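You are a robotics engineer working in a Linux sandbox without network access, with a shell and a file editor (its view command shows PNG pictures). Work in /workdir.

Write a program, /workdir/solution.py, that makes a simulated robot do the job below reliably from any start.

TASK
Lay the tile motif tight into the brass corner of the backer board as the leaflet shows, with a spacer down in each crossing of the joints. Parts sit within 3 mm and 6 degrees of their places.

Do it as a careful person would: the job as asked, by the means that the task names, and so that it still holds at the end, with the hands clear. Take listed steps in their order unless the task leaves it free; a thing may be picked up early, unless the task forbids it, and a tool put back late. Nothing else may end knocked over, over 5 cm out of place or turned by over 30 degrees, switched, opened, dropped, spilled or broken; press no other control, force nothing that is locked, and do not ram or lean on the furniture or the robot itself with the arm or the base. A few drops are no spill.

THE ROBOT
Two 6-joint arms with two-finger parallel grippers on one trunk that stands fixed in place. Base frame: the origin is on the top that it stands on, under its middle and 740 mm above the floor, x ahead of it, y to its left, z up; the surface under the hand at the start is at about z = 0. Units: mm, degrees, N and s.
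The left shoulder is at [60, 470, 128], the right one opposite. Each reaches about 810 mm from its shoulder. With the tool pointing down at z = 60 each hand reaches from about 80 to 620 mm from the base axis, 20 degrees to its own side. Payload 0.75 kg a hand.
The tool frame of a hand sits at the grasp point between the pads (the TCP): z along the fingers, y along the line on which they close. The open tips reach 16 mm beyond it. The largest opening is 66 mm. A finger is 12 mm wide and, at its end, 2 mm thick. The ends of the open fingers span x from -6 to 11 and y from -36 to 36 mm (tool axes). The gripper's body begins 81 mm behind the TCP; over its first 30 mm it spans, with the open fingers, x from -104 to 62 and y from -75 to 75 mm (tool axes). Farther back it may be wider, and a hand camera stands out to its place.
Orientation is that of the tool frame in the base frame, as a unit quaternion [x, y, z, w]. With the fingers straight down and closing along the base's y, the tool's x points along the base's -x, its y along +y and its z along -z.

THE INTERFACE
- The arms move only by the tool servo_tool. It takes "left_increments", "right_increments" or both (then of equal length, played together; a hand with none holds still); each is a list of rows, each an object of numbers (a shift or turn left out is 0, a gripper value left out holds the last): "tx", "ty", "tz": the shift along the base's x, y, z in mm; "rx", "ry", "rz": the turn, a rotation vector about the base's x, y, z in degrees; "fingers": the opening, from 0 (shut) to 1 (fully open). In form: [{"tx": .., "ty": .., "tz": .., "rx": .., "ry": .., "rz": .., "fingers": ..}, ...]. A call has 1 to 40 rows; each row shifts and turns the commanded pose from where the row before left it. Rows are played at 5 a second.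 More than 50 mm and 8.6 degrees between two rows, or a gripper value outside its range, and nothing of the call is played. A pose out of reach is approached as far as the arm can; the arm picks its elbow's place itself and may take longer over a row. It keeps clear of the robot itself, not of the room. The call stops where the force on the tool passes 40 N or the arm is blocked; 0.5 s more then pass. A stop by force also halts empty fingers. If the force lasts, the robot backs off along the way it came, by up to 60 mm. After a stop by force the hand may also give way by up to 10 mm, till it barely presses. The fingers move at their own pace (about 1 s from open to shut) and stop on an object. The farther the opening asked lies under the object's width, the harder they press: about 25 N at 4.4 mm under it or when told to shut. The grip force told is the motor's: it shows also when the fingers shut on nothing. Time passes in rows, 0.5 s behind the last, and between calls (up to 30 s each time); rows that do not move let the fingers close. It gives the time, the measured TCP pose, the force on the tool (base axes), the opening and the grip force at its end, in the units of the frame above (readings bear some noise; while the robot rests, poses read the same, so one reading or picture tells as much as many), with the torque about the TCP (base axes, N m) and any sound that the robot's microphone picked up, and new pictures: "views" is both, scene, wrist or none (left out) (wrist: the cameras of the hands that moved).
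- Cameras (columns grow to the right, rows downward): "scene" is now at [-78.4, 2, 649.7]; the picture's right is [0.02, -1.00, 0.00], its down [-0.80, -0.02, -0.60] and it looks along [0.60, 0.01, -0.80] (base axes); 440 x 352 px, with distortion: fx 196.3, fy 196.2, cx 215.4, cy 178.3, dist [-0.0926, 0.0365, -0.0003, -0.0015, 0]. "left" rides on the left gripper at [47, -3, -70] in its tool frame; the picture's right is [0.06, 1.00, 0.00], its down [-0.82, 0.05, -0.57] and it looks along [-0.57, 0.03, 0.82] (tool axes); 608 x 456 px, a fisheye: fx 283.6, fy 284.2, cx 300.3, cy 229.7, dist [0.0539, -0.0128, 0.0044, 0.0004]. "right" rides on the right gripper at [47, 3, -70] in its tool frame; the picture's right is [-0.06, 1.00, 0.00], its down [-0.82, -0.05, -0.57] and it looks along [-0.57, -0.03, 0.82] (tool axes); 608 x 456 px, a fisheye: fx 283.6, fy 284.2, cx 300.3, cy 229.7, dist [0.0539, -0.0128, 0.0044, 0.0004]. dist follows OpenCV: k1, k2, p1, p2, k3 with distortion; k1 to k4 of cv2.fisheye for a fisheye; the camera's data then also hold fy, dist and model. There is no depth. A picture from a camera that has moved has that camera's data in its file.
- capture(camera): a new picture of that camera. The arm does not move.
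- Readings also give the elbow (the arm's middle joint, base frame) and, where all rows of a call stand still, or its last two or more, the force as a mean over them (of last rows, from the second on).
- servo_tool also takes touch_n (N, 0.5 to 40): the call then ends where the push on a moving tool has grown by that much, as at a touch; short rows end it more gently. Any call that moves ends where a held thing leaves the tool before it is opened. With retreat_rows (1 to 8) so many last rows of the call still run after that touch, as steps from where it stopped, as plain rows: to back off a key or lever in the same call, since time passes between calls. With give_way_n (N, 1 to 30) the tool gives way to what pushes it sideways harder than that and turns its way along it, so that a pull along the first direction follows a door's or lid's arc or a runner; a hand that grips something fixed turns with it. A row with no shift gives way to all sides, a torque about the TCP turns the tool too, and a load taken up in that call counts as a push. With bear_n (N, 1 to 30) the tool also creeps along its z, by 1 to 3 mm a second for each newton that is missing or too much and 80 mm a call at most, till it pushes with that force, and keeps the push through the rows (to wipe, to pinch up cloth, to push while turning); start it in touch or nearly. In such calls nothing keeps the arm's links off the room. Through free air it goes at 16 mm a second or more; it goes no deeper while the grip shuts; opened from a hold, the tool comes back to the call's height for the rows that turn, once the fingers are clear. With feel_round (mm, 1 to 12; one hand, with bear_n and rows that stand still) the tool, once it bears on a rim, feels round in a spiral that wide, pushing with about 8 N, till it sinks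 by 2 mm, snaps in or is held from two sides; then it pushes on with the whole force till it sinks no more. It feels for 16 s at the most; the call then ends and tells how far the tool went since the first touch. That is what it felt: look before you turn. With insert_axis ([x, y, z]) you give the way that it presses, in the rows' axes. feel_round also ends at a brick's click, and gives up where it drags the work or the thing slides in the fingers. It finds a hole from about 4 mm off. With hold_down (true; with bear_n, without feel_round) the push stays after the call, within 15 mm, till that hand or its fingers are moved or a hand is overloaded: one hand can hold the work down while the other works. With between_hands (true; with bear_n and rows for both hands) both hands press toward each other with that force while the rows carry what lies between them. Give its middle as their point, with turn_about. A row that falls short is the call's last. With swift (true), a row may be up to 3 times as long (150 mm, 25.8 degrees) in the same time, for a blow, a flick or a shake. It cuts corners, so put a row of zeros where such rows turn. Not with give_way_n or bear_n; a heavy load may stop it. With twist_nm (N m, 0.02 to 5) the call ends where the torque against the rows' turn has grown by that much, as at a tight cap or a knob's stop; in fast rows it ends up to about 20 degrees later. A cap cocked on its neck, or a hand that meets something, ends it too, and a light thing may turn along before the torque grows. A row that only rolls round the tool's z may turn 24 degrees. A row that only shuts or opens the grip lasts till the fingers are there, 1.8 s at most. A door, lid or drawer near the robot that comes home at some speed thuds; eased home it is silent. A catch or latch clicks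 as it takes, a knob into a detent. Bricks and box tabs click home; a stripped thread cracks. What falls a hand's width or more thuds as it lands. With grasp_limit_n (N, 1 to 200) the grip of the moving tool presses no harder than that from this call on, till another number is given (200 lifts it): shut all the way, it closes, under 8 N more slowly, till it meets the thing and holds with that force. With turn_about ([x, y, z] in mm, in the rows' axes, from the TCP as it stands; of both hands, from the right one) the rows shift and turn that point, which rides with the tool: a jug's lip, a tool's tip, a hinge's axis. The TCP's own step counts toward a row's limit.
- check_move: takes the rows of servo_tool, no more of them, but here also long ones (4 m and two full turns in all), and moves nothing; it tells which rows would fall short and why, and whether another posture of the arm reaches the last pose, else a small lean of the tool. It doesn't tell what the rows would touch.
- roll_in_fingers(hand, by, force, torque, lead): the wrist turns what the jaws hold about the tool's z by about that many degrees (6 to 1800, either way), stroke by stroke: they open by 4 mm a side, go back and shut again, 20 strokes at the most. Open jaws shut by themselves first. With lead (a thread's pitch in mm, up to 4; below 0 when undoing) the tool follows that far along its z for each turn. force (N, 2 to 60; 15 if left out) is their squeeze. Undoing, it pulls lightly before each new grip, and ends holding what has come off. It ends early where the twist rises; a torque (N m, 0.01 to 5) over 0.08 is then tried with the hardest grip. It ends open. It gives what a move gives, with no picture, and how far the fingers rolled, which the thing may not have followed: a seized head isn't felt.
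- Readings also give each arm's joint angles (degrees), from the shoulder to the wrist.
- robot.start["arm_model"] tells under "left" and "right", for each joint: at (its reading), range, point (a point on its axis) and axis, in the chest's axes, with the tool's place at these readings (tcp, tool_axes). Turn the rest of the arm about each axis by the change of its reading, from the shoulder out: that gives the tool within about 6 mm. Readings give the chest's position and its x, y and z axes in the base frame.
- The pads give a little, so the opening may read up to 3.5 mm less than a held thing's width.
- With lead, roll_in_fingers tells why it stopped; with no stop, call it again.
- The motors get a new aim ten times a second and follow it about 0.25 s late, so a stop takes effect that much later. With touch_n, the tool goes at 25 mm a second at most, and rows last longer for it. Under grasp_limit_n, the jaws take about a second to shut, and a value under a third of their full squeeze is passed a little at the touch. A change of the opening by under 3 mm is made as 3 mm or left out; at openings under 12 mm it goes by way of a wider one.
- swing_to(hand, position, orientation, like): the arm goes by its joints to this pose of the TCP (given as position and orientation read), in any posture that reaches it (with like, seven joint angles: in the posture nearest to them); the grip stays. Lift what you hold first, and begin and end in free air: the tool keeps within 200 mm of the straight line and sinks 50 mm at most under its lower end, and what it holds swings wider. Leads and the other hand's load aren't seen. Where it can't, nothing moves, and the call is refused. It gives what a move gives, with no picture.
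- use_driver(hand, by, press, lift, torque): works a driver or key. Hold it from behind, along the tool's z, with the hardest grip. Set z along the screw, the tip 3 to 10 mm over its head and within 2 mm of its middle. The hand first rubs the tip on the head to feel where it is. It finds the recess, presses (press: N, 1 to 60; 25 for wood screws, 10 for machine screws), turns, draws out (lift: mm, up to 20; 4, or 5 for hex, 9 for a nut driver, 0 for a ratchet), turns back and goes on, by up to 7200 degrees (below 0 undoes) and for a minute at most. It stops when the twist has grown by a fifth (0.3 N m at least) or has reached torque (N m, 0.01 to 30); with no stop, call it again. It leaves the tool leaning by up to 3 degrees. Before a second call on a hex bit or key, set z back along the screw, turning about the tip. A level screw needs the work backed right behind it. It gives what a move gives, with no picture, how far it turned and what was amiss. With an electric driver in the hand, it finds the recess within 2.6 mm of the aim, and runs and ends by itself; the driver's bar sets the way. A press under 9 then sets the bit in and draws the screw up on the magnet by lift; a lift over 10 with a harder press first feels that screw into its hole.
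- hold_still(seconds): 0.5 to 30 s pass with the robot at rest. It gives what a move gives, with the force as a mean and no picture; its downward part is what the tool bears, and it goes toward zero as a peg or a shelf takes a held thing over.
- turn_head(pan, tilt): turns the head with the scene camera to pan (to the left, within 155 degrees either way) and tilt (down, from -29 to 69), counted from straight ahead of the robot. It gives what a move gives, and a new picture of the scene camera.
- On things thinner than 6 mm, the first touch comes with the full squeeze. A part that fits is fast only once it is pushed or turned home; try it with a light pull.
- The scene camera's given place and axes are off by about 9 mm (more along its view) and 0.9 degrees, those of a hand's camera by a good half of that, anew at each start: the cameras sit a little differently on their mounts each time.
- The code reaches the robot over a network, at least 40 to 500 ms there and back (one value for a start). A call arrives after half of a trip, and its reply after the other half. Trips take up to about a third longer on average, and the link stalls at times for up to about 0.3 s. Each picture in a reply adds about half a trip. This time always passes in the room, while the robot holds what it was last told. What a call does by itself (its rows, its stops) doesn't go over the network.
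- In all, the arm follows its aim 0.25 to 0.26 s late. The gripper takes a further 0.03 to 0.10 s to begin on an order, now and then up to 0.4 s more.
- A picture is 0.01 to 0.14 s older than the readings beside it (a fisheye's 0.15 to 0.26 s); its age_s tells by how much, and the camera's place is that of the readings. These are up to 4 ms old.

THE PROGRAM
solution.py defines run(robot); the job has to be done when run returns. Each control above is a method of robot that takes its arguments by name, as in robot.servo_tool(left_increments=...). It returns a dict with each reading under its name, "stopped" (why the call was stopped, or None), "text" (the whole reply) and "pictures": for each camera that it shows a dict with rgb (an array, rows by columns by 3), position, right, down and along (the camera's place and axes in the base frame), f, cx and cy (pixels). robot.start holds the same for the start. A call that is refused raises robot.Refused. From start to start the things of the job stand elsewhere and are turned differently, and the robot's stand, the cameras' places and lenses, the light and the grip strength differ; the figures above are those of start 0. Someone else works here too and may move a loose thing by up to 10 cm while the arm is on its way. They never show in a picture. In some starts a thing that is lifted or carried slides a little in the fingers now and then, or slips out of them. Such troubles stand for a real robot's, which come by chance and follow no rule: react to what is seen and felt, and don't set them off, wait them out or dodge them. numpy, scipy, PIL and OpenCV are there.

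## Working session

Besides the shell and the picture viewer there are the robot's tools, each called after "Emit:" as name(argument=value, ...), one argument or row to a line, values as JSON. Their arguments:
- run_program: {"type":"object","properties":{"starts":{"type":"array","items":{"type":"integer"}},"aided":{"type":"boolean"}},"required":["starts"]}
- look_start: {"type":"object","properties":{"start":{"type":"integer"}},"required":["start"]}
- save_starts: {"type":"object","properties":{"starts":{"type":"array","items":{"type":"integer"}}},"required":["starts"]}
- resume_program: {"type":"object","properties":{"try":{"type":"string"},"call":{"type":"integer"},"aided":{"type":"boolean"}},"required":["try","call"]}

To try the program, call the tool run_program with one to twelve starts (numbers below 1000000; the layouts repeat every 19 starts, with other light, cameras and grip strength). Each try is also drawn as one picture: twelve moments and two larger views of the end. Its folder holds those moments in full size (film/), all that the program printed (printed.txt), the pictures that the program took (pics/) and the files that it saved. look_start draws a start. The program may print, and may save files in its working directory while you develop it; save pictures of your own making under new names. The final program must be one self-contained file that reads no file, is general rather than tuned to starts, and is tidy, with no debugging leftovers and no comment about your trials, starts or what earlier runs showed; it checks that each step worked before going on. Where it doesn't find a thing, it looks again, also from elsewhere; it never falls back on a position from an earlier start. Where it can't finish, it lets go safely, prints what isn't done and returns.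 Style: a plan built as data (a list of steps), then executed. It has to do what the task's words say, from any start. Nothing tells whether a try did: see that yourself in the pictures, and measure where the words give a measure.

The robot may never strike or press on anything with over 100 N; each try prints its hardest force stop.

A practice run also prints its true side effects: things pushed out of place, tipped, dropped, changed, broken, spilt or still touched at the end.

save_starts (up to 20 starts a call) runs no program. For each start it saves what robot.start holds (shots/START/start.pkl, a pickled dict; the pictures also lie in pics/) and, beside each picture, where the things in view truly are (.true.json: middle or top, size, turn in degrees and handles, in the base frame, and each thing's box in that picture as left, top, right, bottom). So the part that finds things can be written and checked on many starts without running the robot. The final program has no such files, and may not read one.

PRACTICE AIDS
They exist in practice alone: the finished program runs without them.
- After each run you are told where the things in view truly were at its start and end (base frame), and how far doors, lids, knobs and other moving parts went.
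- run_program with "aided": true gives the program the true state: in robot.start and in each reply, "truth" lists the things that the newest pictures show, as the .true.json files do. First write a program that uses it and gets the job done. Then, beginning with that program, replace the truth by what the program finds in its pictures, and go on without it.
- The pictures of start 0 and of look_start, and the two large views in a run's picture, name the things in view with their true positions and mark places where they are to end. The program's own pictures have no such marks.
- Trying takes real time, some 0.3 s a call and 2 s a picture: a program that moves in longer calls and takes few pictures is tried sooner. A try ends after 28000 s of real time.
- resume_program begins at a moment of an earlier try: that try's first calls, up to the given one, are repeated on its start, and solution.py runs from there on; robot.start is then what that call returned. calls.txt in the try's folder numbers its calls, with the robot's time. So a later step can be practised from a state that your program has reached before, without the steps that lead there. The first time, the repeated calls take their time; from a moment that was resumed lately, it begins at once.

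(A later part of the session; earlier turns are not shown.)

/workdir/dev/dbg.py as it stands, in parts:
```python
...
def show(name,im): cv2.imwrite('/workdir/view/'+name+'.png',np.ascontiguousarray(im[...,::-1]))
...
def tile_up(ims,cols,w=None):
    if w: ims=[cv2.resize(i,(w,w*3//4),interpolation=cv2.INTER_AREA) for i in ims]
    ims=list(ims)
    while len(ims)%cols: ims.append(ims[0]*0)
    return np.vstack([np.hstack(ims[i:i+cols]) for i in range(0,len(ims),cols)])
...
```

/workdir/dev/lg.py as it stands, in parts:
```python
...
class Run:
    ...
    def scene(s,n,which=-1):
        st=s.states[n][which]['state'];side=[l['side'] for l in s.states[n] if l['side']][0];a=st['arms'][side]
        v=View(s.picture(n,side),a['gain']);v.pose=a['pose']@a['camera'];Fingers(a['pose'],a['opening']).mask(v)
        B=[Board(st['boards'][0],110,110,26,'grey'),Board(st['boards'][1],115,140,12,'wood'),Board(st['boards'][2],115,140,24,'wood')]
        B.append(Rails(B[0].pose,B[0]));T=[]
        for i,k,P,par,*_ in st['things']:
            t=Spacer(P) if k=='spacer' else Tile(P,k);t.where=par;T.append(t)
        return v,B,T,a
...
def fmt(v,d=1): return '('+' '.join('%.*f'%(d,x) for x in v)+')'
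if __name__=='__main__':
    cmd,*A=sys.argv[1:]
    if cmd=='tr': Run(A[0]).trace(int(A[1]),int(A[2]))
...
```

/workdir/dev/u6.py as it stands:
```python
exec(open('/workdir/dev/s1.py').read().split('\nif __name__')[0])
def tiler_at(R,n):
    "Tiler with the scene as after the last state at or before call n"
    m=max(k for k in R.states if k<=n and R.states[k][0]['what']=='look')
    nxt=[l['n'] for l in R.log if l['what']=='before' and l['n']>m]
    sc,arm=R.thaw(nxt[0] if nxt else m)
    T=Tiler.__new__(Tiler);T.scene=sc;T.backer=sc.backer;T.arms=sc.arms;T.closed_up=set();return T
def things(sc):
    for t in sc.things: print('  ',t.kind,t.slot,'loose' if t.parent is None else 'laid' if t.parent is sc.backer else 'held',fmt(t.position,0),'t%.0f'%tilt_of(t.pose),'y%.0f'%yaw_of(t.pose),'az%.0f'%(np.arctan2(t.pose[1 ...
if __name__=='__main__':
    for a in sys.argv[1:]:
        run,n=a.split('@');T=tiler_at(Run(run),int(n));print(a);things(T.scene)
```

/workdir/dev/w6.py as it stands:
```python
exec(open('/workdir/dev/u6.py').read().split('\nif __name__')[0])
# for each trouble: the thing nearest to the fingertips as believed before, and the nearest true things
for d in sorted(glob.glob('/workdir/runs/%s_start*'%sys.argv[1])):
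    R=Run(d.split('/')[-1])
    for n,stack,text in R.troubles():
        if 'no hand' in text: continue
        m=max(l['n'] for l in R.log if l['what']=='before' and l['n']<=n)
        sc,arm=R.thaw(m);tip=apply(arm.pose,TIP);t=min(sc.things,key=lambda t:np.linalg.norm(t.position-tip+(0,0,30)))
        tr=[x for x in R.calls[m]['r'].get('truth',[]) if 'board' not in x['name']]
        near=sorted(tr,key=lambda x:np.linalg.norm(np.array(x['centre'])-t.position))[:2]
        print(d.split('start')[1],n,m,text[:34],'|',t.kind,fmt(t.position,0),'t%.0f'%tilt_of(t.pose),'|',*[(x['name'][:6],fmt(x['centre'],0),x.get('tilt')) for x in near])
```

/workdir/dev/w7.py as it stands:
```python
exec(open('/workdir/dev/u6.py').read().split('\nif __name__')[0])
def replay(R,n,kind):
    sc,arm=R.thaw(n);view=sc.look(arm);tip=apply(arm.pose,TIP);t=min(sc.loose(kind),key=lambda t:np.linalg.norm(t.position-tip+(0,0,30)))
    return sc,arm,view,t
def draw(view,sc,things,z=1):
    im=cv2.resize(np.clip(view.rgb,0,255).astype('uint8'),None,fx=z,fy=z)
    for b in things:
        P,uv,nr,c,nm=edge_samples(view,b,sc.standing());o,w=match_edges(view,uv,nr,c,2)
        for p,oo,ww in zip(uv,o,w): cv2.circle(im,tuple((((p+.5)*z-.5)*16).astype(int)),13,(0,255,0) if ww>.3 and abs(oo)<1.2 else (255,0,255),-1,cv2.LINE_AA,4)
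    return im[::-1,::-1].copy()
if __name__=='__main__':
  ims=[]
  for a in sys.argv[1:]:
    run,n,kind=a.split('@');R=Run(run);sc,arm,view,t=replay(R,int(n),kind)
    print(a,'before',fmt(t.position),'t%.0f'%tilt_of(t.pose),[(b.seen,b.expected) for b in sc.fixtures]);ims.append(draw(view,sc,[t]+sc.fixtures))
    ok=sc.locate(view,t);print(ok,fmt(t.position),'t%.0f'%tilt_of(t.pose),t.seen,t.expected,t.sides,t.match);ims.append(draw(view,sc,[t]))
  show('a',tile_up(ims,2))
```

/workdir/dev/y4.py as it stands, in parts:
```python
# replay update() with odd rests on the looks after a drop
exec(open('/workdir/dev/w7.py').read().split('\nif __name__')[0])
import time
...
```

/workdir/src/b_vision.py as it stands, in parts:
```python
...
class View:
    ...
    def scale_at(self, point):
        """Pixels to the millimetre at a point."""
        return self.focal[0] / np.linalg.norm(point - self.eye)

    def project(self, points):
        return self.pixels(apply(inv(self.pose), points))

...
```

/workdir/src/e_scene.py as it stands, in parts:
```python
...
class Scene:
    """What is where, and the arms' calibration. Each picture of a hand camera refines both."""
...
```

```bash
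cd /workdir; cp -r src old/src_017; python3 dev/w6.py 017 | grep -v "test drop" | cut -c1-200; python3 dev/lg.py tb 017 | grep -v "test drop" | awk '{print $1,$2,$3,$4,$5,$6}' | cut -c1-130
```

```text
83 82 82 a blue part is not where it was | blue (351 198 22) t0 | ('plain ', '(441 197 17)', 0) ('corner', '(250 224 17)', 0)
85 295 294 a spacer does not go into its cros | spacer (318 50 42) t1 | ('tile s', '(315 53 47)', 0) ('plain ', '(339 24 31)', 0)
86 443 443 no spacer part is to be seen | yellow (307 -9 36) t0 | ('plain ', '(301 -14 31)', 0) ('tile s', '(322 -18 45)', 122)
86 467 467 no spacer part is to be seen | blue (311 -64 36) t0 | ('plain ', '(305 -68 31)', 0) ('tile s', '(330 -40 41)', 0)
86 491 491 no spacer part is to be seen | blue (311 -64 36) t0 | ('plain ', '(305 -68 31)', 0) ('tile s', '(330 -40 41)', 0)
86 502 502 a spacer part is not where it was | yellow (308 -8 36) t0 | ('plain ', '(301 -14 31)', 0) ('tile s', '(322 -18 45)', 122)
86 527 527 no spacer part is to be seen | blue (311 -64 36) t0 | ('plain ', '(305 -68 31)', 0) ('tile s', '(330 -40 41)', 0)
86 551 551 no spacer part is to be seen | blue (311 -64 36) t0 | ('plain ', '(305 -68 31)', 0) ('tile s', '(330 -40 41)', 0)
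86 575 575 no spacer part is to be seen | blue (311 -64 36) t0 | ('plain ', '(305 -68 31)', 0) ('tile s', '(330 -40 41)', 0)
87 13 13 a corner part is not where it was | corner (346 407 24) t20 | ('corner', '(359 512 5)', 0) ('corner', '(221 352 17)', 0)
87 51 48 the left arm stopped short: stoppe | teal (389 205 21) t0 | ('plain ', '(386 209 17)', 0) ('plain ', '(305 250 17)', 0)
87 67 64 the left arm stopped short: stoppe | teal (387 207 21) t0 | ('plain ', '(384 211 17)', 0) ('plain ', '(305 250 17)', 0)
87 150 149 the left arm stopped short: out of | yellow (152 330 17) t19 | ('plain ', '(150 332 14)', 19) ('corner', '(221 352 17)', 0)
87 163 162 the left arm stopped short: out of | yellow (152 330 18) t20 | ('plain ', '(150 332 14)', 19) ('corner', '(221 352 17)', 0)
87 176 175 the left arm stopped short: out of | yellow (153 330 17) t20 | ('plain ', '(150 332 14)', 19) ('corner', '(221 352 17)', 0)
87 476 476 no spacer gets into the fingers | yellow (316 13 36) t0 | ('plain ', '(314 17 31)', 0) ('tile s', '(292 0 43)', 93)
87 487 487 a spacer part is not where it was | spacer (294 -4 36) t3 | ('tile s', '(292 0 43)', 93) ('plain ', '(314 17 31)', 0)
87 511 511 no spacer gets into the fingers | spacer (287 -3 46) t56 | ('tile s', '(292 0 43)', 93) ('plain ', '(314 17 31)', 0)
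87 522 522 a spacer part is not where it was | yellow (316 13 36) t0 | ('plain ', '(314 17 31)', 0) ('tile s', '(292 0 43)', 93)
87 534 534 a spacer part is not where it was | spacer (294 -4 36) t3 | ('tile s', '(292 0 43)', 93) ('plain ', '(314 17 31)', 0)
87 549 549 a spacer part is not where it was | spacer (294 -4 36) t2 | ('tile s', '(292 0 43)', 93) ('plain ', '(314 17 31)', 0)
88 358 358 a spacer part is not where it was | spacer (296 -149 35) t47 | ('tile s', '(296 -138 37)', 43) ('plain ', '(298 -35 31)', 0)
88 372 372 a spacer part is not where it was | spacer (296 -141 34) t51 | ('tile s', '(296 -138 37)', 43) ('plain ', '(298 -35 31)', 0)
89 54 54 a corner part is not where it was | corner (358 336 22) t0 | ('corner', '(297 329 17)', 0) ('plain ', '(348 250 17)', 0)
89 200 200 a teal part is not where it was | teal (227 -288 33) t0 | ('plain ', '(225 -290 29)', 0) ('corner', '(219 -210 29)', 0)
89 240 240 a blue part is not where it was | blue (298 134 42) t20 | ('corner', '(286 138 31)', 0) ('plain ', '(339 138 31)', 0)
89 335 332 the fingers missed a spacer part | spacer (368 22 45) t48 | ('tile s', '(361 19 43)', 98) ('corner', '(393 31 31)', 0)
89 353 351 the left arm stopped short: stoppe | blue (341 33 36) t0 | ('plain ', '(340 31 31)', 0) ('tile s', '(361 28 43)', 98)
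89 465 457 the fingers do not get down round  | spacer (346 -65 13) t116 | ('tile s', '(347 -70 10)', 117) ('plain ', '(337 32 31)', 0)
89 492 484 the fingers do not get down round  | spacer (346 -65 13) t116 | ('tile s', '(347 -70 10)', 117) ('plain ', '(338 29 31)', 0)
89 514 506 the fingers do not get down round  | spacer (346 -65 13) t116 | ('tile s', '(347 -70 10)', 117) ('plain ', '(338 29 31)', 0)
90 348 348 a spacer part is not where it was | spacer (335 -54 49) t117 | ('tile s', '(342 -48 45)', 121) ('plain ', '(340 -69 31)', 0)
91 257 257 a corner part does not get to its  | corner (283 -77 47) t1 | ('corner', '(286 -77 42)', 2) ('corner', '(293 -76 31)', 0)
91 274 274 a corner tile does not lie as it d | corner (287 -75 46) t0 | ('corner', '(293 -76 31)', 0) ('plain ', '(239 -77 31)', 0)
91 381 381 a spacer part is not where it was | spacer (274 -76 43) t1 | ('tile s', '(276 -74 48)', 0) ('corner', '(293 -77 31)', 0)
91 393 393 a spacer part is not where it was | spacer (266 -51 36) t1 | ('tile s', '(267 -50 41)', 0) ('tile s', '(276 -74 48)', 0)
83 82 lay_tile (1, 0)>place_tile (1,
84 392 set_spacer (1, 1)>fetch_spacer (1,
84 404 set_spacer (1, 1)>fetch_spacer (1,
84 416 set_spacer (1, 1)>fetch_spacer (1,
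84 428 set_spacer (1, 1)>fetch_spacer (1,
84 440 set_spacer (1, 1)>fetch_spacer (1,
84 451 set_spacer (1, 1)>fetch_spacer (1,
85 295 set_spacer (0, 0)>sink (0,
86 443 set_spacer (1, 1)>fetch_spacer (1,
86 467 set_spacer (1, 1)>fetch_spacer (1,
86 491 set_spacer (1, 1)>fetch_spacer (1,
86 502 set_spacer (1, 1)>fetch_spacer (1,
86 527 set_spacer (1, 1)>fetch_spacer (1,
86 551 set_spacer (1, 1)>fetch_spacer (1,
86 575 set_spacer (1, 1)>fetch_spacer (1,
87 13 lay_tile (0, 0)>place_tile (0,
87 51 lay_tile (0, 1)>place_tile (0,
87 67 lay_tile (0, 1)>place_tile (0,
87 150 lay_tile (1, 1)>place_tile (1,
87 163 lay_tile (1, 1)>place_tile (1,
87 176 lay_tile (1, 1)>place_tile (1,
87 476 set_spacer (1, 1)>fetch_spacer (1,
87 487 set_spacer (1, 1)>fetch_spacer (1,
87 511 set_spacer (1, 1)>fetch_spacer (1,
87 522 set_spacer (1, 1)>fetch_spacer (1,
87 534 set_spacer (1, 1)>fetch_spacer (1,
87 549 set_spacer (1, 1)>fetch_spacer (1,
88 358 set_spacer (1, 0)>fetch_spacer (1,
88 372 set_spacer (1, 0)>fetch_spacer (1,
89 54 lay_tile (0, 2)>place_tile (0,
89 200 lay_tile (2, 1)>place_tile (2,
89 240 lay_tile (2, 1)>clear_slot (2,
89 335 set_spacer (0, 0)>fetch_spacer (0,
89 353 set_spacer (0, 0)>fetch_spacer (0,
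89 465 set_spacer (1, 1)>fetch_spacer (1,
89 492 set_spacer (1, 1)>fetch_spacer (1,
89 514 set_spacer (1, 1)>fetch_spacer (1,
90 348 set_spacer (1, 0)>fetch_spacer (1,
91 257 lay_tile (0, 2)>place_tile (0,
91 274 lay_tile (0, 2)>place_tile (0,
91 381 set_spacer (1, 0)>fetch_spacer (1,
91 393 set_spacer (1, 0)>fetch_spacer (1,
```

```bash
cd /workdir; cat > dev/z2.py <<'EOF'
# crops round a point for given looks, with the believed spacers drawn: run@n,n@x,y,z
exec(open('/workdir/dev/w7.py').read().split('\nif __name__')[0])
def crop_at(v,sc,things,c,text,h=150):
    z=3.2/v.scale_at(c)*1.0;z=min(z,4);im=draw(v,sc,things,z)[::-1,::-1];x,y=(v.project(c)*z).astype(int)
    im=cv2.copyMakeBorder(np.ascontiguousarray(im),h,h,h,h,0);im=im[max(y,0):max(y,0)+2*h,max(x,0):max(x,0)+2*h]
    im=cv2.copyMakeBorder(im,0,2*h-im.shape[0],0,2*h-im.shape[1],0)[::-1,::-1].copy();cv2.putText(im,text,(3,14),0,.5,(255,255,0),1);return im
if __name__=='__main__':
  ims=[]
  for a in sys.argv[1:]:
    run,ns,c=a.split('@');R=Run(run);c=np.array(eval(c),float)
    for n in map(int,ns.split(',')):
        v,B,T,_=R.scene(n);sc=Scene.__new__(Scene);sc.fixtures=B;sc.things=[]
        ims.append(crop_at(v,sc,[t for t in T if t.kind=='spacer' and np.linalg.norm(t.position-c)<50],c,'%s %d'%(run,n)))
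  show('a',tile_up(ims,4))
EOF
python3 dev/lg.py tr 017:86 420 443 | grep tip | cut -c1-140| head -12; python3 dev/lg.py tr 017:87 455 476 | cut -c1-140;  python3 dev/lg.py tr 017:89 330 335 | cut -c1-140; python3 dev/lg.py tr 017:84 383 392 | cut -c1-140
```

```text
422 r close_on r6 o24.5 g33 F(-1 -1 -4) tip(136.4 65.8 39.7) B51/53 sp/r(135.3 65.1 43.9) y3.3 t115.9 106/111 m0.95
423 r cruise r10 o24.5 g32 F(6 3 -2) tip(184.3 37.1 60.7) B87/87 sp/r(187.7 36.8 63.6) y-4.3 t49.7 109/112 m0.97
424 r set_down r7 o24.5 g33 F(0 0 3) tip(184.7 37.4 39.9) B66/68 sp/r(188.0 37.1 42.8) y-4.2 t50.3 105/112 m0.95
425 r set_down r4 o24.5 g33 F(1 -0 5) tip(183.8 38.1 31.9) B52/54 sp/r(187.1 37.9 34.8) y-4.3 t50.0 105/111 m0.96
427 r let_go r8 o38.4 g0 F(1 0 -4) tip(184.1 37.1 53.3) B80/81 sp/l(191.3 30.3 33.0) y-23.6 t42.8 105/111 m0.96
428 r cruise r15 o35.4 g0 F(1 -1 1) tip(185.3 26.7 69.1) B47/83 sp/l(191.1 30.4 33.1) y-25.9 t43.1 105/111 m0.96
429 r take_spac r4 o20.4 g0 F(1 1 3) tip(185.0 26.6 50.2) B33/59 sp/l(191.2 30.3 33.0) y-20.7 t43.2 105/111 m0.96
432 r close_on r6 o10.5 g33 F(1 0 -4) tip(186.3 29.0 66.6) B20/40 sp/r(191.6 31.4 63.8) y-20.3 t43.6 69/72 m0.96
433 r cruise r13 o10.5 g33 F(-2 -7 1) tip(-27.7 -23.9 72.4) B63/96 sp/r(-26.0 -25.6 66.3) y0.5 t0.3 66/68 m0.93
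434 r lower r7 o10.5 g33 F(1 1 4) tip(-27.7 -26.2 51.5) B30/77 sp/r(-26.1 -27.9 45.4) y0.4 t0.1 66/73 m0.90
435 r sink r4 o10.5 g34 F(-2 -4 10) tip(-28.2 -24.9 47.2) B19/52 sp/r(-26.6 -26.7 41.1) y-0.2 t0.5 54/70 m0.88
436 r sink r4 o10.5 g33 F(-2 -9 3) tip(-28.4 -25.8 42.5) B11/46 sp/r(-26.9 -27.6 36.5) y-0.2 t0.3 43/48 m0.93
455 r cruise r16 o65.9 g0 F(-2 -6 -2) tip(30.5 -22.8 163.2) B196/200 sp/l(17.7 -28.6 46.6) y-9.8 t55.6 36/60 m0.75
456 r cruise r12 o65.9 g0 F(2 4 2) tip(303.5 -109.3 161.4) B25/29 co/b(54.4 -54.5 36.0) y-0.3 t0.0 32/41
457 r cruise r8 o65.9 g0 F(-5 -3 -2) tip(314.1 11.2 162.9) B34/35 bl/b(54.8 -0.1 36.0) y-1.0 t0.0 20/22
458 r cruise r8 o65.9 g0 F(-6 -2 -3) tip(314.7 120.2 163.3) B35/35 co/b(55.1 53.3 36.0) y-0.2 t0.0 2/2
459 r cruise r11 o65.9 g0 F(5 2 1) 
460 l cruise r15 o66.0 g0 F(-4 7 -3) tip(-29.0 -23.5 164.3) B203/207 sp/l(16.9 -28.0 46.5) y7.9 t55.6 36/60 m0.75
461 l cruise r12 o66.0 g0 F(3 -4 3) tip(-276.2 -108.5 163.6) B68/69 co/b(-53.0 -54.6 36.0) y-0.4 t0.0 38/47
462 l cruise r8 o66.0 g0 F(-5 1 -2) tip(-286.0 11.5 163.1) B142/144 bl/b(-53.3 -0.4 36.0) y-0.2 t0.0 23/29
463 l cruise r8 o66.0 g0 F(-6 2 -2) tip(-286.9 121.9 162.0) B58/59 co/b(-53.0 53.3 36.0) y0.2 t0.0 9/9
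464 l cruise r14 o66.0 g0 F(-2 8 -0) tip(19.8 -42.0 94.6) B174/177 sp/l(18.1 -20.3 36.1) y-1.3 t2.3 36/60 m0.75
465 l cruise r16 o36.0 g0 F(1 0 2) tip(2.4 -10.7 68.1) B75/100 sp/l(10.7 -23.2 48.5) y-22.3 t116.2 36/60 m0.75
466 l cruise r17 o36.0 g0 F(5 -1 2) 
467 r cruise r17 o49.9 g0 F(-5 -7 1) tip(23.4 -7.3 71.3) B171/175 sp/l(17.8 -25.7 48.5) y-38.5 t119.6 36/60 m0.75
468 r cruise r18 o49.9 g0 F(2 1 2) tip(22.9 -4.7 69.5) B37/103 sp/l(18.1 -22.1 44.6) y-28.5 t46.1 36/60 m0.75
469 r cruise r15 o35.9 g0 F(2 1 2) tip(21.5 -8.1 79.4) B143/146 sp/l(18.7 -26.6 48.4) y-11.4 t113.8 36/60 m0.75
470 r cruise r15 o49.9 g0 F(1 1 3) tip(25.0 -7.0 70.0) B53/104 sp/l(18.3 -22.1 44.4) y-33.2 t45.7 36/60 m0.75
471 r cruise r17 o35.9 g0 F(0 1 -4) tip(12.6 -11.5 84.8) B132/132 sp/l(17.3 -28.5 46.5) y-9.9 t56.8 36/60 m0.75
472 r cruise r15 o35.9 g0 F(3 9 -1) tip(18.5 -19.8 82.7) B91/92 sp/l(17.5 -25.6 48.6) y40.3 t120.7 36/60 m0.75
473 r cruise r8 o49.9 g0 F(-1 -1 2) tip(24.2 -2.8 70.0) B33/105 sp/l(18.5 -20.9 44.7) y21.8 t43.1 36/60 m0.75
474 r cruise r19 o35.9 g0 F(1 2 3) tip(21.2 -12.3 81.7) B138/139 sp/l(17.2 -28.6 46.5) y-3.4 t56.2 36/60 m0.75
475 r cruise r18 o35.9 g0 F(5 11 1) tip(19.2 -20.7 83.6) B94/94 sp/l(17.4 -25.9 48.4) y39.6 t119.4 36/60 m0.75
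476 r cruise r7 o49.9 g0 F(-9 -9 -1) tip(23.8 -3.0 69.8) B40/105 sp/l(18.6 -21.3 44.8) y-42.5 t45.2 36/60 m0.75
   !! no spacer gets into the fingers
330 l cruise r8 o35.9 g0 F(6 -10 0) tip(64.2 15.1 81.8) B118/120 sp/l(65.7 26.4 44.9) y23.1 t49.6 33/41 m0.78
331 l cruise r6 o35.9 g0 F(3 -6 -1) tip(62.2 13.6 81.4) B154/156 sp/l(65.9 26.4 45.0) y29.7 t47.7 33/41 m0.78
332 l take_spac r4 o21.1 g0 F(-6 9 -1) tip(67.1 18.5 61.2) B123/124 sp/l(65.6 25.7 45.1) y40.7 t42.0 33/41 m0.78
333 l close_on r5 o21.1 g0 F(-6 10 -1) 
334 l close_on r2 o0.0 g22 F(-6 10 -1) 
335 l close_on r2 o21.1 g0 F(-2 3 2) tip(67.5 15.5 49.6) B123/124 sp/l(65.6 25.7 45.1) y40.7 t42.0 33/41 m0.78
   !! the fingers missed a spacer part
383 r cruise r13 o65.7 g0 F(4 4 2) tip(-335.6 138.5 163.0) B31/47 sp/l(-143.7 -12.5 12.5) y-37.7 t115.3 23/36 m0.79
384 r cruise r8 o65.7 g0 F(-5 -3 -2) tip(-346.2 20.1 163.5) B83/86 sp/l(-143.6 -13.8 12.5) y-37.6 t115.3 23/36 m0.79
385 r cruise r8 o65.7 g0 F(-7 -4 -3) tip(-346.2 -90.4 162.4) B38/38 sp/l(-143.6 -14.8 12.5) y-37.6 t115.3 23/36 m0.79
386 r cruise r11 o65.7 g0 F(5 1 1) 
387 l cruise r15 o65.9 g0 F(-4 7 -2) tip(29.0 25.9 165.4) B228/239 sp/b(28.8 26.4 36.5) y0.0 t0.4 37/41 m0.90
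388 l cruise r11 o65.9 g0 F(4 -5 2) tip(244.1 137.5 164.7) B80/135 co/b(55.1 53.1 36.0) y0.7 t0.0 28/29
389 l cruise r8 o65.9 g0 F(-6 2 -1) tip(254.9 17.2 164.1) B59/84 bl/b(55.2 -0.3 36.0) y-0.3 t0.0 38/38
390 l cruise r8 o65.9 g0 F(-7 3 -4) tip(253.2 -92.9 164.1) B56/58 co/b(54.8 -54.1 36.0) y-0.3 t0.0 61/62
391 l cruise r11 o65.9 g0 F(6 -1 2) 
392 r cruise r16 o65.7 g0 F(-5 -6 -1) tip(-143.5 -27.8 61.8) B89/139 sp/l(-144.5 -13.1 12.4) y-25.7 t117.8 23/36 m0.79
   !! no hand can right a spacer
```

```bash
cd /workdir && ls && wc -l src/*.py && cat dev/build.py && cat dev/z2.py
```

```text
dev
old
pics
runs
shots
solution.py
src
start0
view
   131 src/a_geometry.py
   425 src/b_vision.py
   275 src/c_things.py
   307 src/d_arm.py
   467 src/e_scene.py
   716 src/f_work.py
    37 src/g_plan.py
  2358 total
import sys,glob
src=''.join(open(f).read() for f in sorted(glob.glob('/workdir/src/[a-z]_*.py')))
for extra in sys.argv[1:]: src+=open('/workdir/dev/'+extra+'.py').read()
compile(src,'solution.py','exec');open('/workdir/solution.py','w').write(src);print(src.count('\n'),'lines')
# crops round a point for given looks, with the believed spacers drawn: run@n,n@x,y,z
exec(open('/workdir/dev/w7.py').read().split('\nif __name__')[0])
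def crop_at(v,sc,things,c,text,h=150):
    z=3.2/v.scale_at(c)*1.0;z=min(z,4);im=draw(v,sc,things,z)[::-1,::-1];x,y=(v.project(c)*z).astype(int)
    im=cv2.copyMakeBorder(np.ascontiguousarray(im),h,h,h,h,0);im=im[max(y,0):max(y,0)+2*h,max(x,0):max(x,0)+2*h]
    im=cv2.copyMakeBorder(im,0,2*h-im.shape[0],0,2*h-im.shape[1],0)[::-1,::-1].copy();cv2.putText(im,text,(3,14),0,.5,(255,255,0),1);return im
if __name__=='__main__':
  ims=[]
  for a in sys.argv[1:]:
    run,ns,c=a.split('@');R=Run(run);c=np.array(eval(c),float)
    for n in map(int,ns.split(',')):
        v,B,T,_=R.scene(n);sc=Scene.__new__(Scene);sc.fixtures=B;sc.things=[]
        ims.append(crop_at(v,sc,[t for t in T if t.kind=='spacer' and np.linalg.norm(t.position-c)<50],c,'%s %d'%(run,n)))
  show('a',tile_up(ims,4))
```

```bash
cd /workdir && cat src/a_*.py src/b_*.py
```

```text
"""Lays a 3 x 3 tile motif into the brass corner of a backer board and sets its four spacers.

Everything is found by fitting the known shapes of the parts to camera pictures. The same fits
calibrate the arms, whose readings are a few degrees off. Units: mm and degrees, base frame.
"""
import contextlib
import itertools

import cv2
import numpy as np
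from scipy.linalg import block_diag
from scipy.ndimage import binary_fill_holes
from scipy.optimize import linear_sum_assignment
from scipy.spatial.transform import Rotation

# ---------------------------------------------------------------------------------- geometry

UP = np.array([0.0, 0.0, 1.0])
RAD = np.pi / 180
ANY_WAY = (0, 90, 180, 270)


def unit(v):
    v = np.asarray(v, float)
    return v / (np.linalg.norm(v, axis=-1, keepdims=True) + 1e-12)


def wrap(angle, period=360.0):
    return (angle + period / 2) % period - period / 2


def rot_x(a):
    c, s = np.cos(a * RAD), np.sin(a * RAD)
    return np.array([[1.0, 0, 0], [0, c, -s], [0, s, c]])


def rot_y(a):
    c, s = np.cos(a * RAD), np.sin(a * RAD)
    return np.array([[c, 0, s], [0, 1.0, 0], [-s, 0, c]])


def rot_z(a):
    c, s = np.cos(a * RAD), np.sin(a * RAD)
    return np.array([[c, -s, 0], [s, c, 0], [0, 0, 1.0]])


def rot_of(vector):
    return cv2.Rodrigues(np.asarray(vector, float) * RAD)[0]


def vector_of(rot):
    return Rotation.from_matrix(rot).as_rotvec() / RAD


def pose(position=(0, 0, 0), rot=None):
    out = np.eye(4)
    out[:3, 3] = position
    if rot is not None:
        out[:3, :3] = rot
    return out


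def inv(frame):
    return pose(-frame[:3, :3].T @ frame[:3, 3], frame[:3, :3].T)


def apply(frame, points):
    return np.asarray(points, float) @ frame[:3, :3].T + frame[:3, 3]


def shifted(frame, by):
    return pose(frame[:3, 3] + by, frame[:3, :3])


def from_twist(twist):
    return pose(twist[:3], rot_of(twist[3:]))


def to_twist(frame):
    return np.r_[frame[:3, 3], vector_of(frame[:3, :3])]


def step_between(a, b):
    """The shift and the turn, both in base axes, that take pose a to pose b."""
    return np.r_[b[:3, 3] - a[:3, 3], vector_of(b[:3, :3] @ a[:3, :3].T)]


def stepped(frame, step):
    return pose(frame[:3, 3] + step[:3], rot_of(step[3:]) @ frame[:3, :3])


def yaw_of(frame):
    return np.arctan2(frame[1, 0] - frame[0, 1], frame[0, 0] + frame[1, 1]) / RAD


def tilt_of(frame):
    return np.arccos(np.clip(frame[2, 2], -1, 1)) / RAD


def flat(x, y, z, yaw):
    return pose((x, y, z), rot_z(yaw))


def pointing_down(yaw, lean=0.0):
    """Tool axes: the hand camera faces along yaw, and the fingers lean that way by lean."""
    return rot_z(yaw) @ rot_y(180 - lean)


def grid(*axes):
    return np.stack(np.meshgrid(*axes, indexing="ij"), -1).reshape(-1, len(axes))


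def variance(*sigmas):
    return np.diag(np.square(np.hstack(sigmas), dtype=float))


def box_distance(points, low, high):
    """Signed distance of points from an axis-aligned box."""
    d = np.maximum(np.asarray(low) - points, points - np.asarray(high))
    return np.linalg.norm(np.maximum(d, 0), axis=-1) + np.minimum(d.max(-1), 0)


def box_hides(eye, points, low, high):
    """Whether an axis-aligned box lies between the eye and each of the points."""
    ray = points - eye
    ray = np.where(np.abs(ray) < 1e-9, 1e-9, ray)
    a, b = (np.asarray(low) - eye) / ray, (np.asarray(high) - eye) / ray
    near, far = np.minimum(a, b).max(-1), np.maximum(a, b).min(-1)
    return (near < far) & (far > 0) & (near < 1 - 0.5 / np.linalg.norm(ray, axis=-1))


# ---------------------------------------------------------------------------------- pictures

TABLE_RGB = np.array([115.0, 130.0, 100.0])


def above(x, level, soft):
    return np.clip((x - level) / (2 * soft) + 0.5, 0, 1)


def below(x, level, soft):
    return 1 - above(x, level, soft)


# How well a colour fits each class, from r = log(R/G), b = log(B/G) and the brightness l,
# in a picture that is balanced on the green of the table.
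COLOURS = {
    "blue": lambda r, b, l: above(b - r, 0.26, 0.08) * above(b, 0.1, 0.06) * above(r, -0.6, 0.1),
    "teal": lambda r, b, l: below(r, -0.36, 0.1) * below(b, 0.1, 0.08) * above(b - r, 0.1, 0.1),
    "yellow": lambda r, b, l: below(b, -0.68, 0.12) * below(r, 0.5, 0.08) * above(r, 0.03, 0.05)
    * below(b + 1.3 * r, -0.3, 0.12),
    "orange": lambda r, b, l: np.maximum(
        above(r + 0.35 * b, 0.2, 0.06) * below(b + 0.3 * r, 0.02, 0.06),
        above(r, 0.09, 0.03) * above(r + b, 0.04, 0.02) * below(b, 0.03, 0.03) * above(l, 0.75, 0.1)),
    "table": lambda r, b, l: below(r, 0.5, 0.08) * above(r, -0.35, 0.08) * below(b, -0.15, 0.05),
    "wood": lambda r, b, l: above(r, 0.09, 0.03) * below(r, 0.48, 0.08) * below(b, -0.22, 0.05)
    * above(b + 1.3 * r, -0.35, 0.12),
    "clay": lambda r, b, l: above(r + 0.5 * b, 0.045, 0.02) * below(r, 0.34, 0.04) * below(b, -0.17, 0.04)
    * above(l, 0.3, 0.08),
    "grey": lambda r, b, l: neutral(r, b) * above(l, 0.55, 0.15) * below(l, 1.75, 0.2),
    "white": lambda r, b, l: neutral(r, b) * (0.6 * above(l, 0.8, 0.15) + 0.4 * above(l, 1.4, 0.2)),
    "dark": lambda r, b, l: below(np.hypot(r - 0.03, b + 0.04), 0.2, 0.08) * below(l, 0.85, 0.2),
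}
# These may mirror a window, and then show only as pale faces beside dark joints.
GLAZES = ("blue", "teal", "yellow")


def neutral(r, b):
    return below(np.abs(r - 0.04), 0.09, 0.04) * below(np.abs(b + 0.07), 0.16, 0.05)


def colour_fit(name, rgb):
    c = np.log(rgb + 8)
    return COLOURS[name](c[..., 0] - c[..., 1], c[..., 2] - c[..., 1], rgb[..., 1] / TABLE_RGB[1])


class View:
    """A picture with its lens, its camera's pose and what the robot itself hides in it."""

    def __init__(self, picture, gain=None):
        self.focal = np.array([picture["f"], picture["fy"]])
        self.middle = np.array([picture["cx"], picture["cy"]])
        self.dist = np.asarray(picture["dist"], float)
        self.fisheye = picture["model"] == "fisheye"
        axes = np.array([picture["right"], picture["down"], picture["along"]], float).T
        self.pose = pose(picture["position"], Rotation.from_matrix(axes).as_matrix())
        raw = np.asarray(picture["rgb"], np.float32)[..., :3]
        self.gain = self.balance(raw, gain)
        self.rgb = (raw * self.gain).astype(np.float32)
        # Where the sensor is at its limit, warm colours are redder than they show.
        warm = below(self.rgb[..., 2] / (self.rgb[..., 1] + 1), 0.63, 0.05)
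        self.rgb[..., 0] *= 1 + 0.2 * above(raw[..., 0], 250, 4) * warm
        self.glare = above(raw.min(-1), 235, 10)
        self.hidden = np.zeros(raw.shape[:2], np.float32)
        if self.fisheye:
            self.hidden[:] = 1
            cv2.circle(self.hidden, tuple(int(v) for v in self.middle), 312, 0, -1)
        self.maps = {}

    @staticmethod
    def balance(raw, earlier):
        c = raw[::3, ::3].reshape(-1, 3) + 1
        r, b = np.log(c[:, 0] / c[:, 1]), np.log(c[:, 2] / c[:, 1])
        table = c[(r < -0.04) & (r > -0.3) & (b < -0.14) & (b > -0.5) & (c[:, 1] > 45)]
        if earlier is not None and len(table) < 3000:
            return earlier
        if len(table) < 30:
            return np.ones(3)
        hue = np.median(table / table[:, 1:2], axis=0)
        return TABLE_RGB / (hue * np.percentile(table[:, 1], 60))

    def colour(self, name, blur=1):
        """How well each pixel fits a colour class."""
        if (name, blur) not in self.maps:
            self.maps[name, blur] = (colour_fit(name, self.rgb).astype(np.float32) if blur == 1
                                     else cv2.blur(self.colour(name), (blur, blur)))
        return self.maps[name, blur]

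    def pixels(self, p):
        """Pixels of points given in the camera's frame."""
        k = self.dist
        if self.fisheye:
            radius = np.hypot(p[..., 0], p[..., 1]) + 1e-9
            angle = np.arctan2(radius, p[..., 2])
            s = angle * angle
            bent = angle * (1 + s * (k[0] + s * (k[1] + s * (k[2] + s * k[3]))))
            return p[..., :2] * (bent / radius)[..., None] * self.focal + self.middle
        depth = np.maximum(p[..., 2], 1.0)
        x, y = np.clip(p[..., 0] / depth, -3, 3), np.clip(p[..., 1] / depth, -3, 3)
        s = x * x + y * y
        g = 1 + s * (k[0] + s * (k[1] + s * k[4]))
        bent = np.stack([x * g + 2 * k[2] * x * y + k[3] * (s + 2 * x * x),
                         y * g + k[2] * (s + 2 * y * y) + 2 * k[3] * x * y], -1)
        return bent * self.focal + self.middle

    @property
    def eye(self):
        return self.pose[:3, 3]

    def scale_at(self, point):
        """Pixels to the millimetre at a point."""
        return self.focal[0] / np.linalg.norm(point - self.eye)

    def project(self, points):
        return self.pixels(apply(inv(self.pose), points))

    def rays(self, pixels):
        """Unit directions of pixels in the base frame."""
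        d = (np.asarray(pixels, float).reshape(-1, 2) - self.middle) / self.focal
        if self.fisheye:
            k, bent = self.dist, np.linalg.norm(d, axis=1) + 1e-9
            angle = bent
            for _ in range(8):
                s = angle * angle
                angle = bent / (1 + s * (k[0] + s * (k[1] + s * (k[2] + s * k[3]))))
            local = np.c_[d * (np.sin(angle) / bent)[:, None], np.cos(angle)]
        else:
            local = np.c_[d, np.ones(len(d))]
            for _ in range(12):
                local[:, :2] += d - (self.pixels(local) - self.middle) / self.focal
        return unit(local) @ self.pose[:3, :3].T

    def on_plane(self, pixels, height):
        rays = self.rays(pixels)
        reach = (height - self.pose[2, 3]) / np.minimum(rays[:, 2], -0.02)
        return self.pose[:3, 3] + rays * reach[:, None]

    @staticmethod
    def sample(image, pixels, outside=0.0):
        uv = np.asarray(pixels, np.float32)
        if not uv.size:
            return np.zeros(uv.shape[:-1] + image.shape[2:])
        rows = uv.reshape(-1, uv.shape[-2], 2)
        out = cv2.remap(image, rows[..., 0], rows[..., 1], cv2.INTER_LINEAR,
                        borderMode=cv2.BORDER_CONSTANT, borderValue=(outside,) * 3)
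        return out.reshape(uv.shape[:-1] + image.shape[2:])

    def shows(self, pixels):
        return self.sample(self.hidden, pixels, 1.0) < 0.05

    def hide(self, points, margin=2):
        """Masks the convex hull of points."""
        hull = cv2.convexHull(np.clip(self.project(points), -999, 1999).astype(np.float32))
        hull = hull.round().astype(np.int32)
        cv2.fillConvexPoly(self.hidden, hull, 1)
        cv2.polylines(self.hidden, [hull], True, 1, 2 * margin + 1)


# ---------------------------------------------------------------------------------- edge fits

class Body:
    """A rigid thing, which may ride on a parent.

    doubt is the covariance of its shift and turn in the parent's axes, before a fit and after.
    """

    boxes = ()
    fringe = 0.0

    def __init__(self, frame, parent=None):
        self.parent = parent
        self.pose = frame
        self.doubt = self.doubt_after = np.zeros((6, 6))
        self.seen = self.expected = self.match = 0
        self.sides = {}

    @property
    def pose(self):
        return self.local if self.parent is None else self.parent.pose @ self.local

    @pose.setter
    def pose(self, frame):
        self.local = frame if self.parent is None else inv(self.parent.pose) @ frame

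    @property
    def position(self):
        return self.pose[:3, 3]

    @property
    def share(self):
        """The part of its expected edges that the last fit found."""
        return self.seen / max(self.expected, 1)

    def ride_on(self, parent):
        frame = self.pose
        self.parent = parent
        self.pose = frame

    def lines(self, eye):
        """The edges seen from the eye: (from, to, inward direction, colour within, name)."""
        return []

    def samples(self, view):
        """Own points along the edges, their pixels, outward normals, colours and edge names."""
        frame = self.pose
        a, b, within, colours, names = map(np.array, zip(*self.lines(apply(inv(frame), view.eye))))
        ends = view.project(apply(frame, [a, (a + b) / 2, b]))
        length = np.linalg.norm(np.diff(ends, axis=0), axis=2).sum(0)
        counts = np.clip(length / 4, 3, 45).astype(int)
        margins = np.minimum(0.3, 3 / np.maximum(length, 1))
        along = np.concatenate([np.linspace(m, 1 - m, n) for m, n in zip(margins, counts)])
        line = np.repeat(np.arange(len(a)), counts)
        points = a[line] + along[:, None] * (b - a)[line]
        uv, ahead, inside = view.project(
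            apply(frame, [points, points + 0.1 * unit(b - a)[line], points + 0.1 * within[line]]))
        normal = unit(ahead - uv)[:, ::-1] * (1, -1)
        normal *= -np.sign((normal * (inside - uv)).sum(1))[:, None]
        return points, uv, normal, colours[line], names[line]

    def play(self, view, points, found, normal):
        """By how many pixels the edges that were found may fairly miss their samples."""
        return np.zeros(len(points))

    def distance(self, points):
        local = apply(inv(self.pose), points)
        return np.min([box_distance(local, *box) for box in self.boxes], axis=0)

    def hides(self, eye, points):
        to_local = inv(self.pose)
        eye, points = apply(to_local, eye), apply(to_local, points)
        return np.any([box_hides(eye, points, *box) for box in self.boxes], axis=0)


def rectangle(half_x, half_y):
    return [(-half_x, -half_y), (half_x, -half_y), (half_x, half_y), (-half_x, half_y)]


def outline(eye, corners, top, foot, colours, grazing=0.0):
    """Silhouette lines of an upright prism whose corners run anticlockwise.

    The foot of a face that is seen at a slope under grazing is left out.
    """
    lines = []
    colours = [colours] * len(corners) if isinstance(colours, str) else colours
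    for i, (a, b) in enumerate(zip(corners, corners[1:] + corners[:1])):
        inward = unit([a[1] - b[1], b[0] - a[0], 0])
        outside = (a - eye[:2]) @ inward[:2]
        if not 0 < outside < grazing * (eye[2] - foot):
            z = foot if outside > 0 else top
            lines.append(((*a, z), (*b, z), inward, colours[i], str(i)))
    return lines


def edge_samples(view, body, others=()):
    """The samples of a body's edges that nothing hides."""
    samples = body.samples(view)
    points, uv, normal = samples[:3]
    keep = view.shows(uv + 2 * normal) & view.shows(uv - 2 * normal)
    lifted = apply(body.pose, points) + UP * 0.7
    for other in others:
        if other is not body:
            keep &= ~other.hides(view.eye, lifted)
    return [values[keep] for values in samples]


def match_edges(view, uv, normal, colours, window):
    """Looks along each normal for the border of the colour within. Gives offsets and weights."""
    if not len(uv):
        return np.zeros(0), np.zeros(0)
    pad = 4
    offsets = np.arange(-window - pad, window + pad + 1)
    at = uv[:, None] + offsets[None, :, None] * normal[:, None]
    side = np.c_[normal[:, 1], -normal[:, 0]][:, None] * 1.2
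    rgb = sum(view.sample(view.rgb, at + k * side) for k in (-1, 0, 1)) / 3
    count = 2 * window + 1

    def part(values, k):
        return values[:, pad + k:pad + k + count]

    inner, outer = (part(rgb, -2) + part(rgb, -3)) / 2, (part(rgb, 2) + part(rgb, 3)) / 2
    change = np.linalg.norm(np.log(inner + 15) - np.log(outer + 15), axis=-1)
    way = unit(inner - outer)
    slope = [((part(rgb, k - 1) - part(rgb, k + 1)) * way).sum(-1) for k in (-1, 0, 1)]
    score = above(change, 0.22, 0.14) * ((slope[1] >= slope[0]) & (slope[1] > slope[2]))
    score *= np.clip(slope[1] / (np.linalg.norm(inner - outer, axis=-1) + 1e-6), 0, 0.7) / 0.7
    free = view.shows(at)
    score *= part(free, -2) & part(free, 2)
    for name in set(colours):
        rows = colours == name
        alike = colour_fit(name, outer[rows])
        brighter = inner[rows][..., 1] > outer[rows][..., 1]
        if name == "white":
            alike = np.where(brighter, 0.3 * alike, 1.0)
        elif name in ("wood", "grey"):
            alike = np.where(inner[rows][..., 1] > 1.25 * outer[rows][..., 1], 0.3 * alike, alike)
        elif name == "dark":
            alike = np.where(brighter, alike, 0.3 * alike)
        suits = colour_fit(name, inner[rows]) * (1 - 0.9 * alike)
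        if name in GLAZES:
            pale = inner[rows].min(-1)
            suits = np.maximum(suits, above(pale, 95, 10) * below(outer[rows].max(-1), 0.5 * pale, 10))
        score[rows] *= suits
    best = (score * np.exp(-0.5 * (offsets[pad:-pad] / (window + 0.5)) ** 2)).argmax(1)
    rows = np.arange(len(uv))
    before, peak, after = (s[rows, best] for s in slope)
    fine = np.clip(0.5 * (before - after) / np.minimum(before - 2 * peak + after, -1e-6), -1, 1)
    return best - window + fine, above(score[rows, best], 0.25, 0.15)


def fit(view, bodies, windows, blockers=(), prior=None, pivot=None, guess=()):
    """Moves the bodies, and with a prior also the camera, onto the picture's edges.

    prior is the covariance of the camera's step about the pivot and of the first bodies' steps,
    and guess what these begin as. Gives all the steps and their covariance.
    """
    pivot = view.eye.copy() if pivot is None else pivot
    doubt = block_diag(np.zeros((6, 6)), *(body.doubt for body in bodies))
    if prior is not None:
        doubt[:len(prior), :len(prior)] = prior
    belief = np.linalg.inv(doubt + 1e-8 * np.eye(len(doubt)))
    first, first_camera = [b.local for b in bodies], view.pose
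    state = np.r_[guess, np.zeros(len(doubt) - len(guess))].reshape(-1, 6)

    def take_steps():
        view.pose = pose(pivot) @ from_twist(state[0]) @ pose(-pivot) @ first_camera
        for moved, frame, step in zip(bodies, first, state[1:]):
            moved.local = stepped(frame, step)

    take_steps()
    for window in windows:
        matches = []
        for body in bodies:
            points, uv, normal, colours, names = edge_samples(view, body, [*bodies, *blockers])
            reach = max(window, int(body.fringe * view.scale_at(body.position)))
            offset, weight = match_edges(view, uv, normal, colours, reach)
            found = uv + offset[:, None] * normal
            play = body.play(view, points, found, normal)
            matches.append((points, found, normal, weight, play, names, names[:, None] == names))
        for scale in np.maximum(window * np.array([1.0, 0.6, 0.35, 0.2]), 0.6):
            stiffness, pull = belief.copy(), -belief @ state.ravel()
            for body, (points, found, normal, weight, play, names, alike) in zip(bodies, matches):
                world = apply(body.pose, points)
                local = apply(inv(view.pose), world)
                uv = view.pixels(local)
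                miss = ((found - uv) * normal).sum(1)
                slope = ((view.pixels(local + 0.01 * np.eye(3)[:, None]) - uv) * normal).sum(2).T
                slope = slope @ view.pose[:3, :3].T / 0.01
                rows = np.zeros((len(points),) + state.shape)
                rows[:, 0] = -np.c_[slope, np.cross(world - pivot - state[0, :3], slope) * RAD]
                mover = body
                while mover in bodies:
                    axes = np.eye(3) if mover.parent is None else mover.parent.pose[:3, :3]
                    turn = np.cross(world - mover.position, slope) * RAD
                    rows[:, 1 + bodies.index(mover)] = np.c_[slope @ axes, turn @ axes]
                    mover = mover.parent
                rows = rows.reshape(len(points), state.size)
                w = weight / (1 + (miss / (scale + play)) ** 2) ** 2
                w /= 0.3 + (0.03 + 0.3 * play ** 2) * (alike @ w) + 0.1 * scale ** 2
                stiffness += rows.T @ (rows * w[:, None])
                pull += rows.T @ (miss * w)
                good = (weight > 0.3) & (np.abs(miss) < 1.2 + play)
                body.seen, body.expected = int(good.sum()), len(points)
                body.sides = {name: int(good[names == name].sum()) for name in set(names)}
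            state += np.linalg.solve(stiffness, pull).reshape(state.shape)
            take_steps()
    covariance = np.linalg.inv(stiffness)
    for i, body in enumerate(bodies, 1):
        body.doubt_after = covariance[6 * i:6 * i + 6, 6 * i:6 * i + 6]
    return state.ravel(), covariance


def contrast(view, at, normal, colours, reach):
    """How much better each sample's colour fits within its edge than outside, and if it shows."""
    inner, outer = at - normal * reach, at + normal * reach
    gain = np.zeros(at.shape[:-1])
    for name in set(colours):
        rows, image = colours == name, view.colour(name, int(reach) | 1)
        gain[:, rows] = view.sample(image, inner[:, rows]) - view.sample(image, outer[:, rows])
    shown = view.shows(inner) & view.shows(outer)
    return gain * shown, shown


def gathered(view, bodies, blockers, count):
    """About so many samples of the bodies' edges: base-frame points, normals and colours."""
    samples = [edge_samples(view, body, [*bodies, *blockers]) for body in bodies]
    points = np.vstack([apply(body.pose, own[0]) for body, own in zip(bodies, samples)])
    some = slice(None, None, max(len(points) // count, 1))
    return [points[some]] + [np.concatenate([own[k] for own in samples])[some] for k in (2, 3)]


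def search(view, bodies, frames, span, step, blockers=()):
    """Tries the first body, with its riders, at these poses, each shifted level by up to span.

    Gives the best pose near each of them, the best first.
    """
    first, found = bodies[0].local, []
    steps = np.arange(-round(span / step), round(span / step) + 1) * step
    shifts = grid(steps, steps, [0.0])
    for frame in frames:
        bodies[0].pose = frame
        points, normal, colours = gathered(view, bodies, blockers, 40 * len(bodies))
        score = np.zeros(1)
        if len(points) >= 8:
            reach = max(step * view.scale_at(frame[:3, 3]), 1.5)
            gain, shown = contrast(view, view.project(points + shifts[:, None]), normal, colours, reach)
            score = gain.sum(1) / (shown.sum(1) + 10)
        found.append((score.max(), shifted(frame, shifts[score.argmax()])))
    bodies[0].local = first
    return [frame for _, frame in sorted(found, key=lambda pair: -pair[0])]


def align(view, bodies, prior, pivot):
    """Draws steps of the camera about the pivot, and gives those that suit the picture best."""
    points, normal, colours = gathered(view, bodies, (), 150)
    chance, belief = np.random.default_rng(0), np.linalg.inv(prior)
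    best = np.zeros((1, 6))
    for spread, reach in ((1.2, 12), (0.5, 7), (0.25, 4), (0.12, 3)):
        steps = chance.multivariate_normal(np.zeros(6), prior * spread ** 2, 1500)
        steps += best[np.arange(len(steps)) % len(best)]
        rots = Rotation.from_rotvec(steps[:, 3:] * RAD).as_matrix()
        at = view.project((points - pivot - steps[:, None, :3]) @ rots + pivot)
        score = contrast(view, at, normal, colours, reach)[0].sum(1) - ((steps @ belief) * steps).sum(1) / 2
        best = steps[np.argsort(-score)[:10]]
    return best[0]
```

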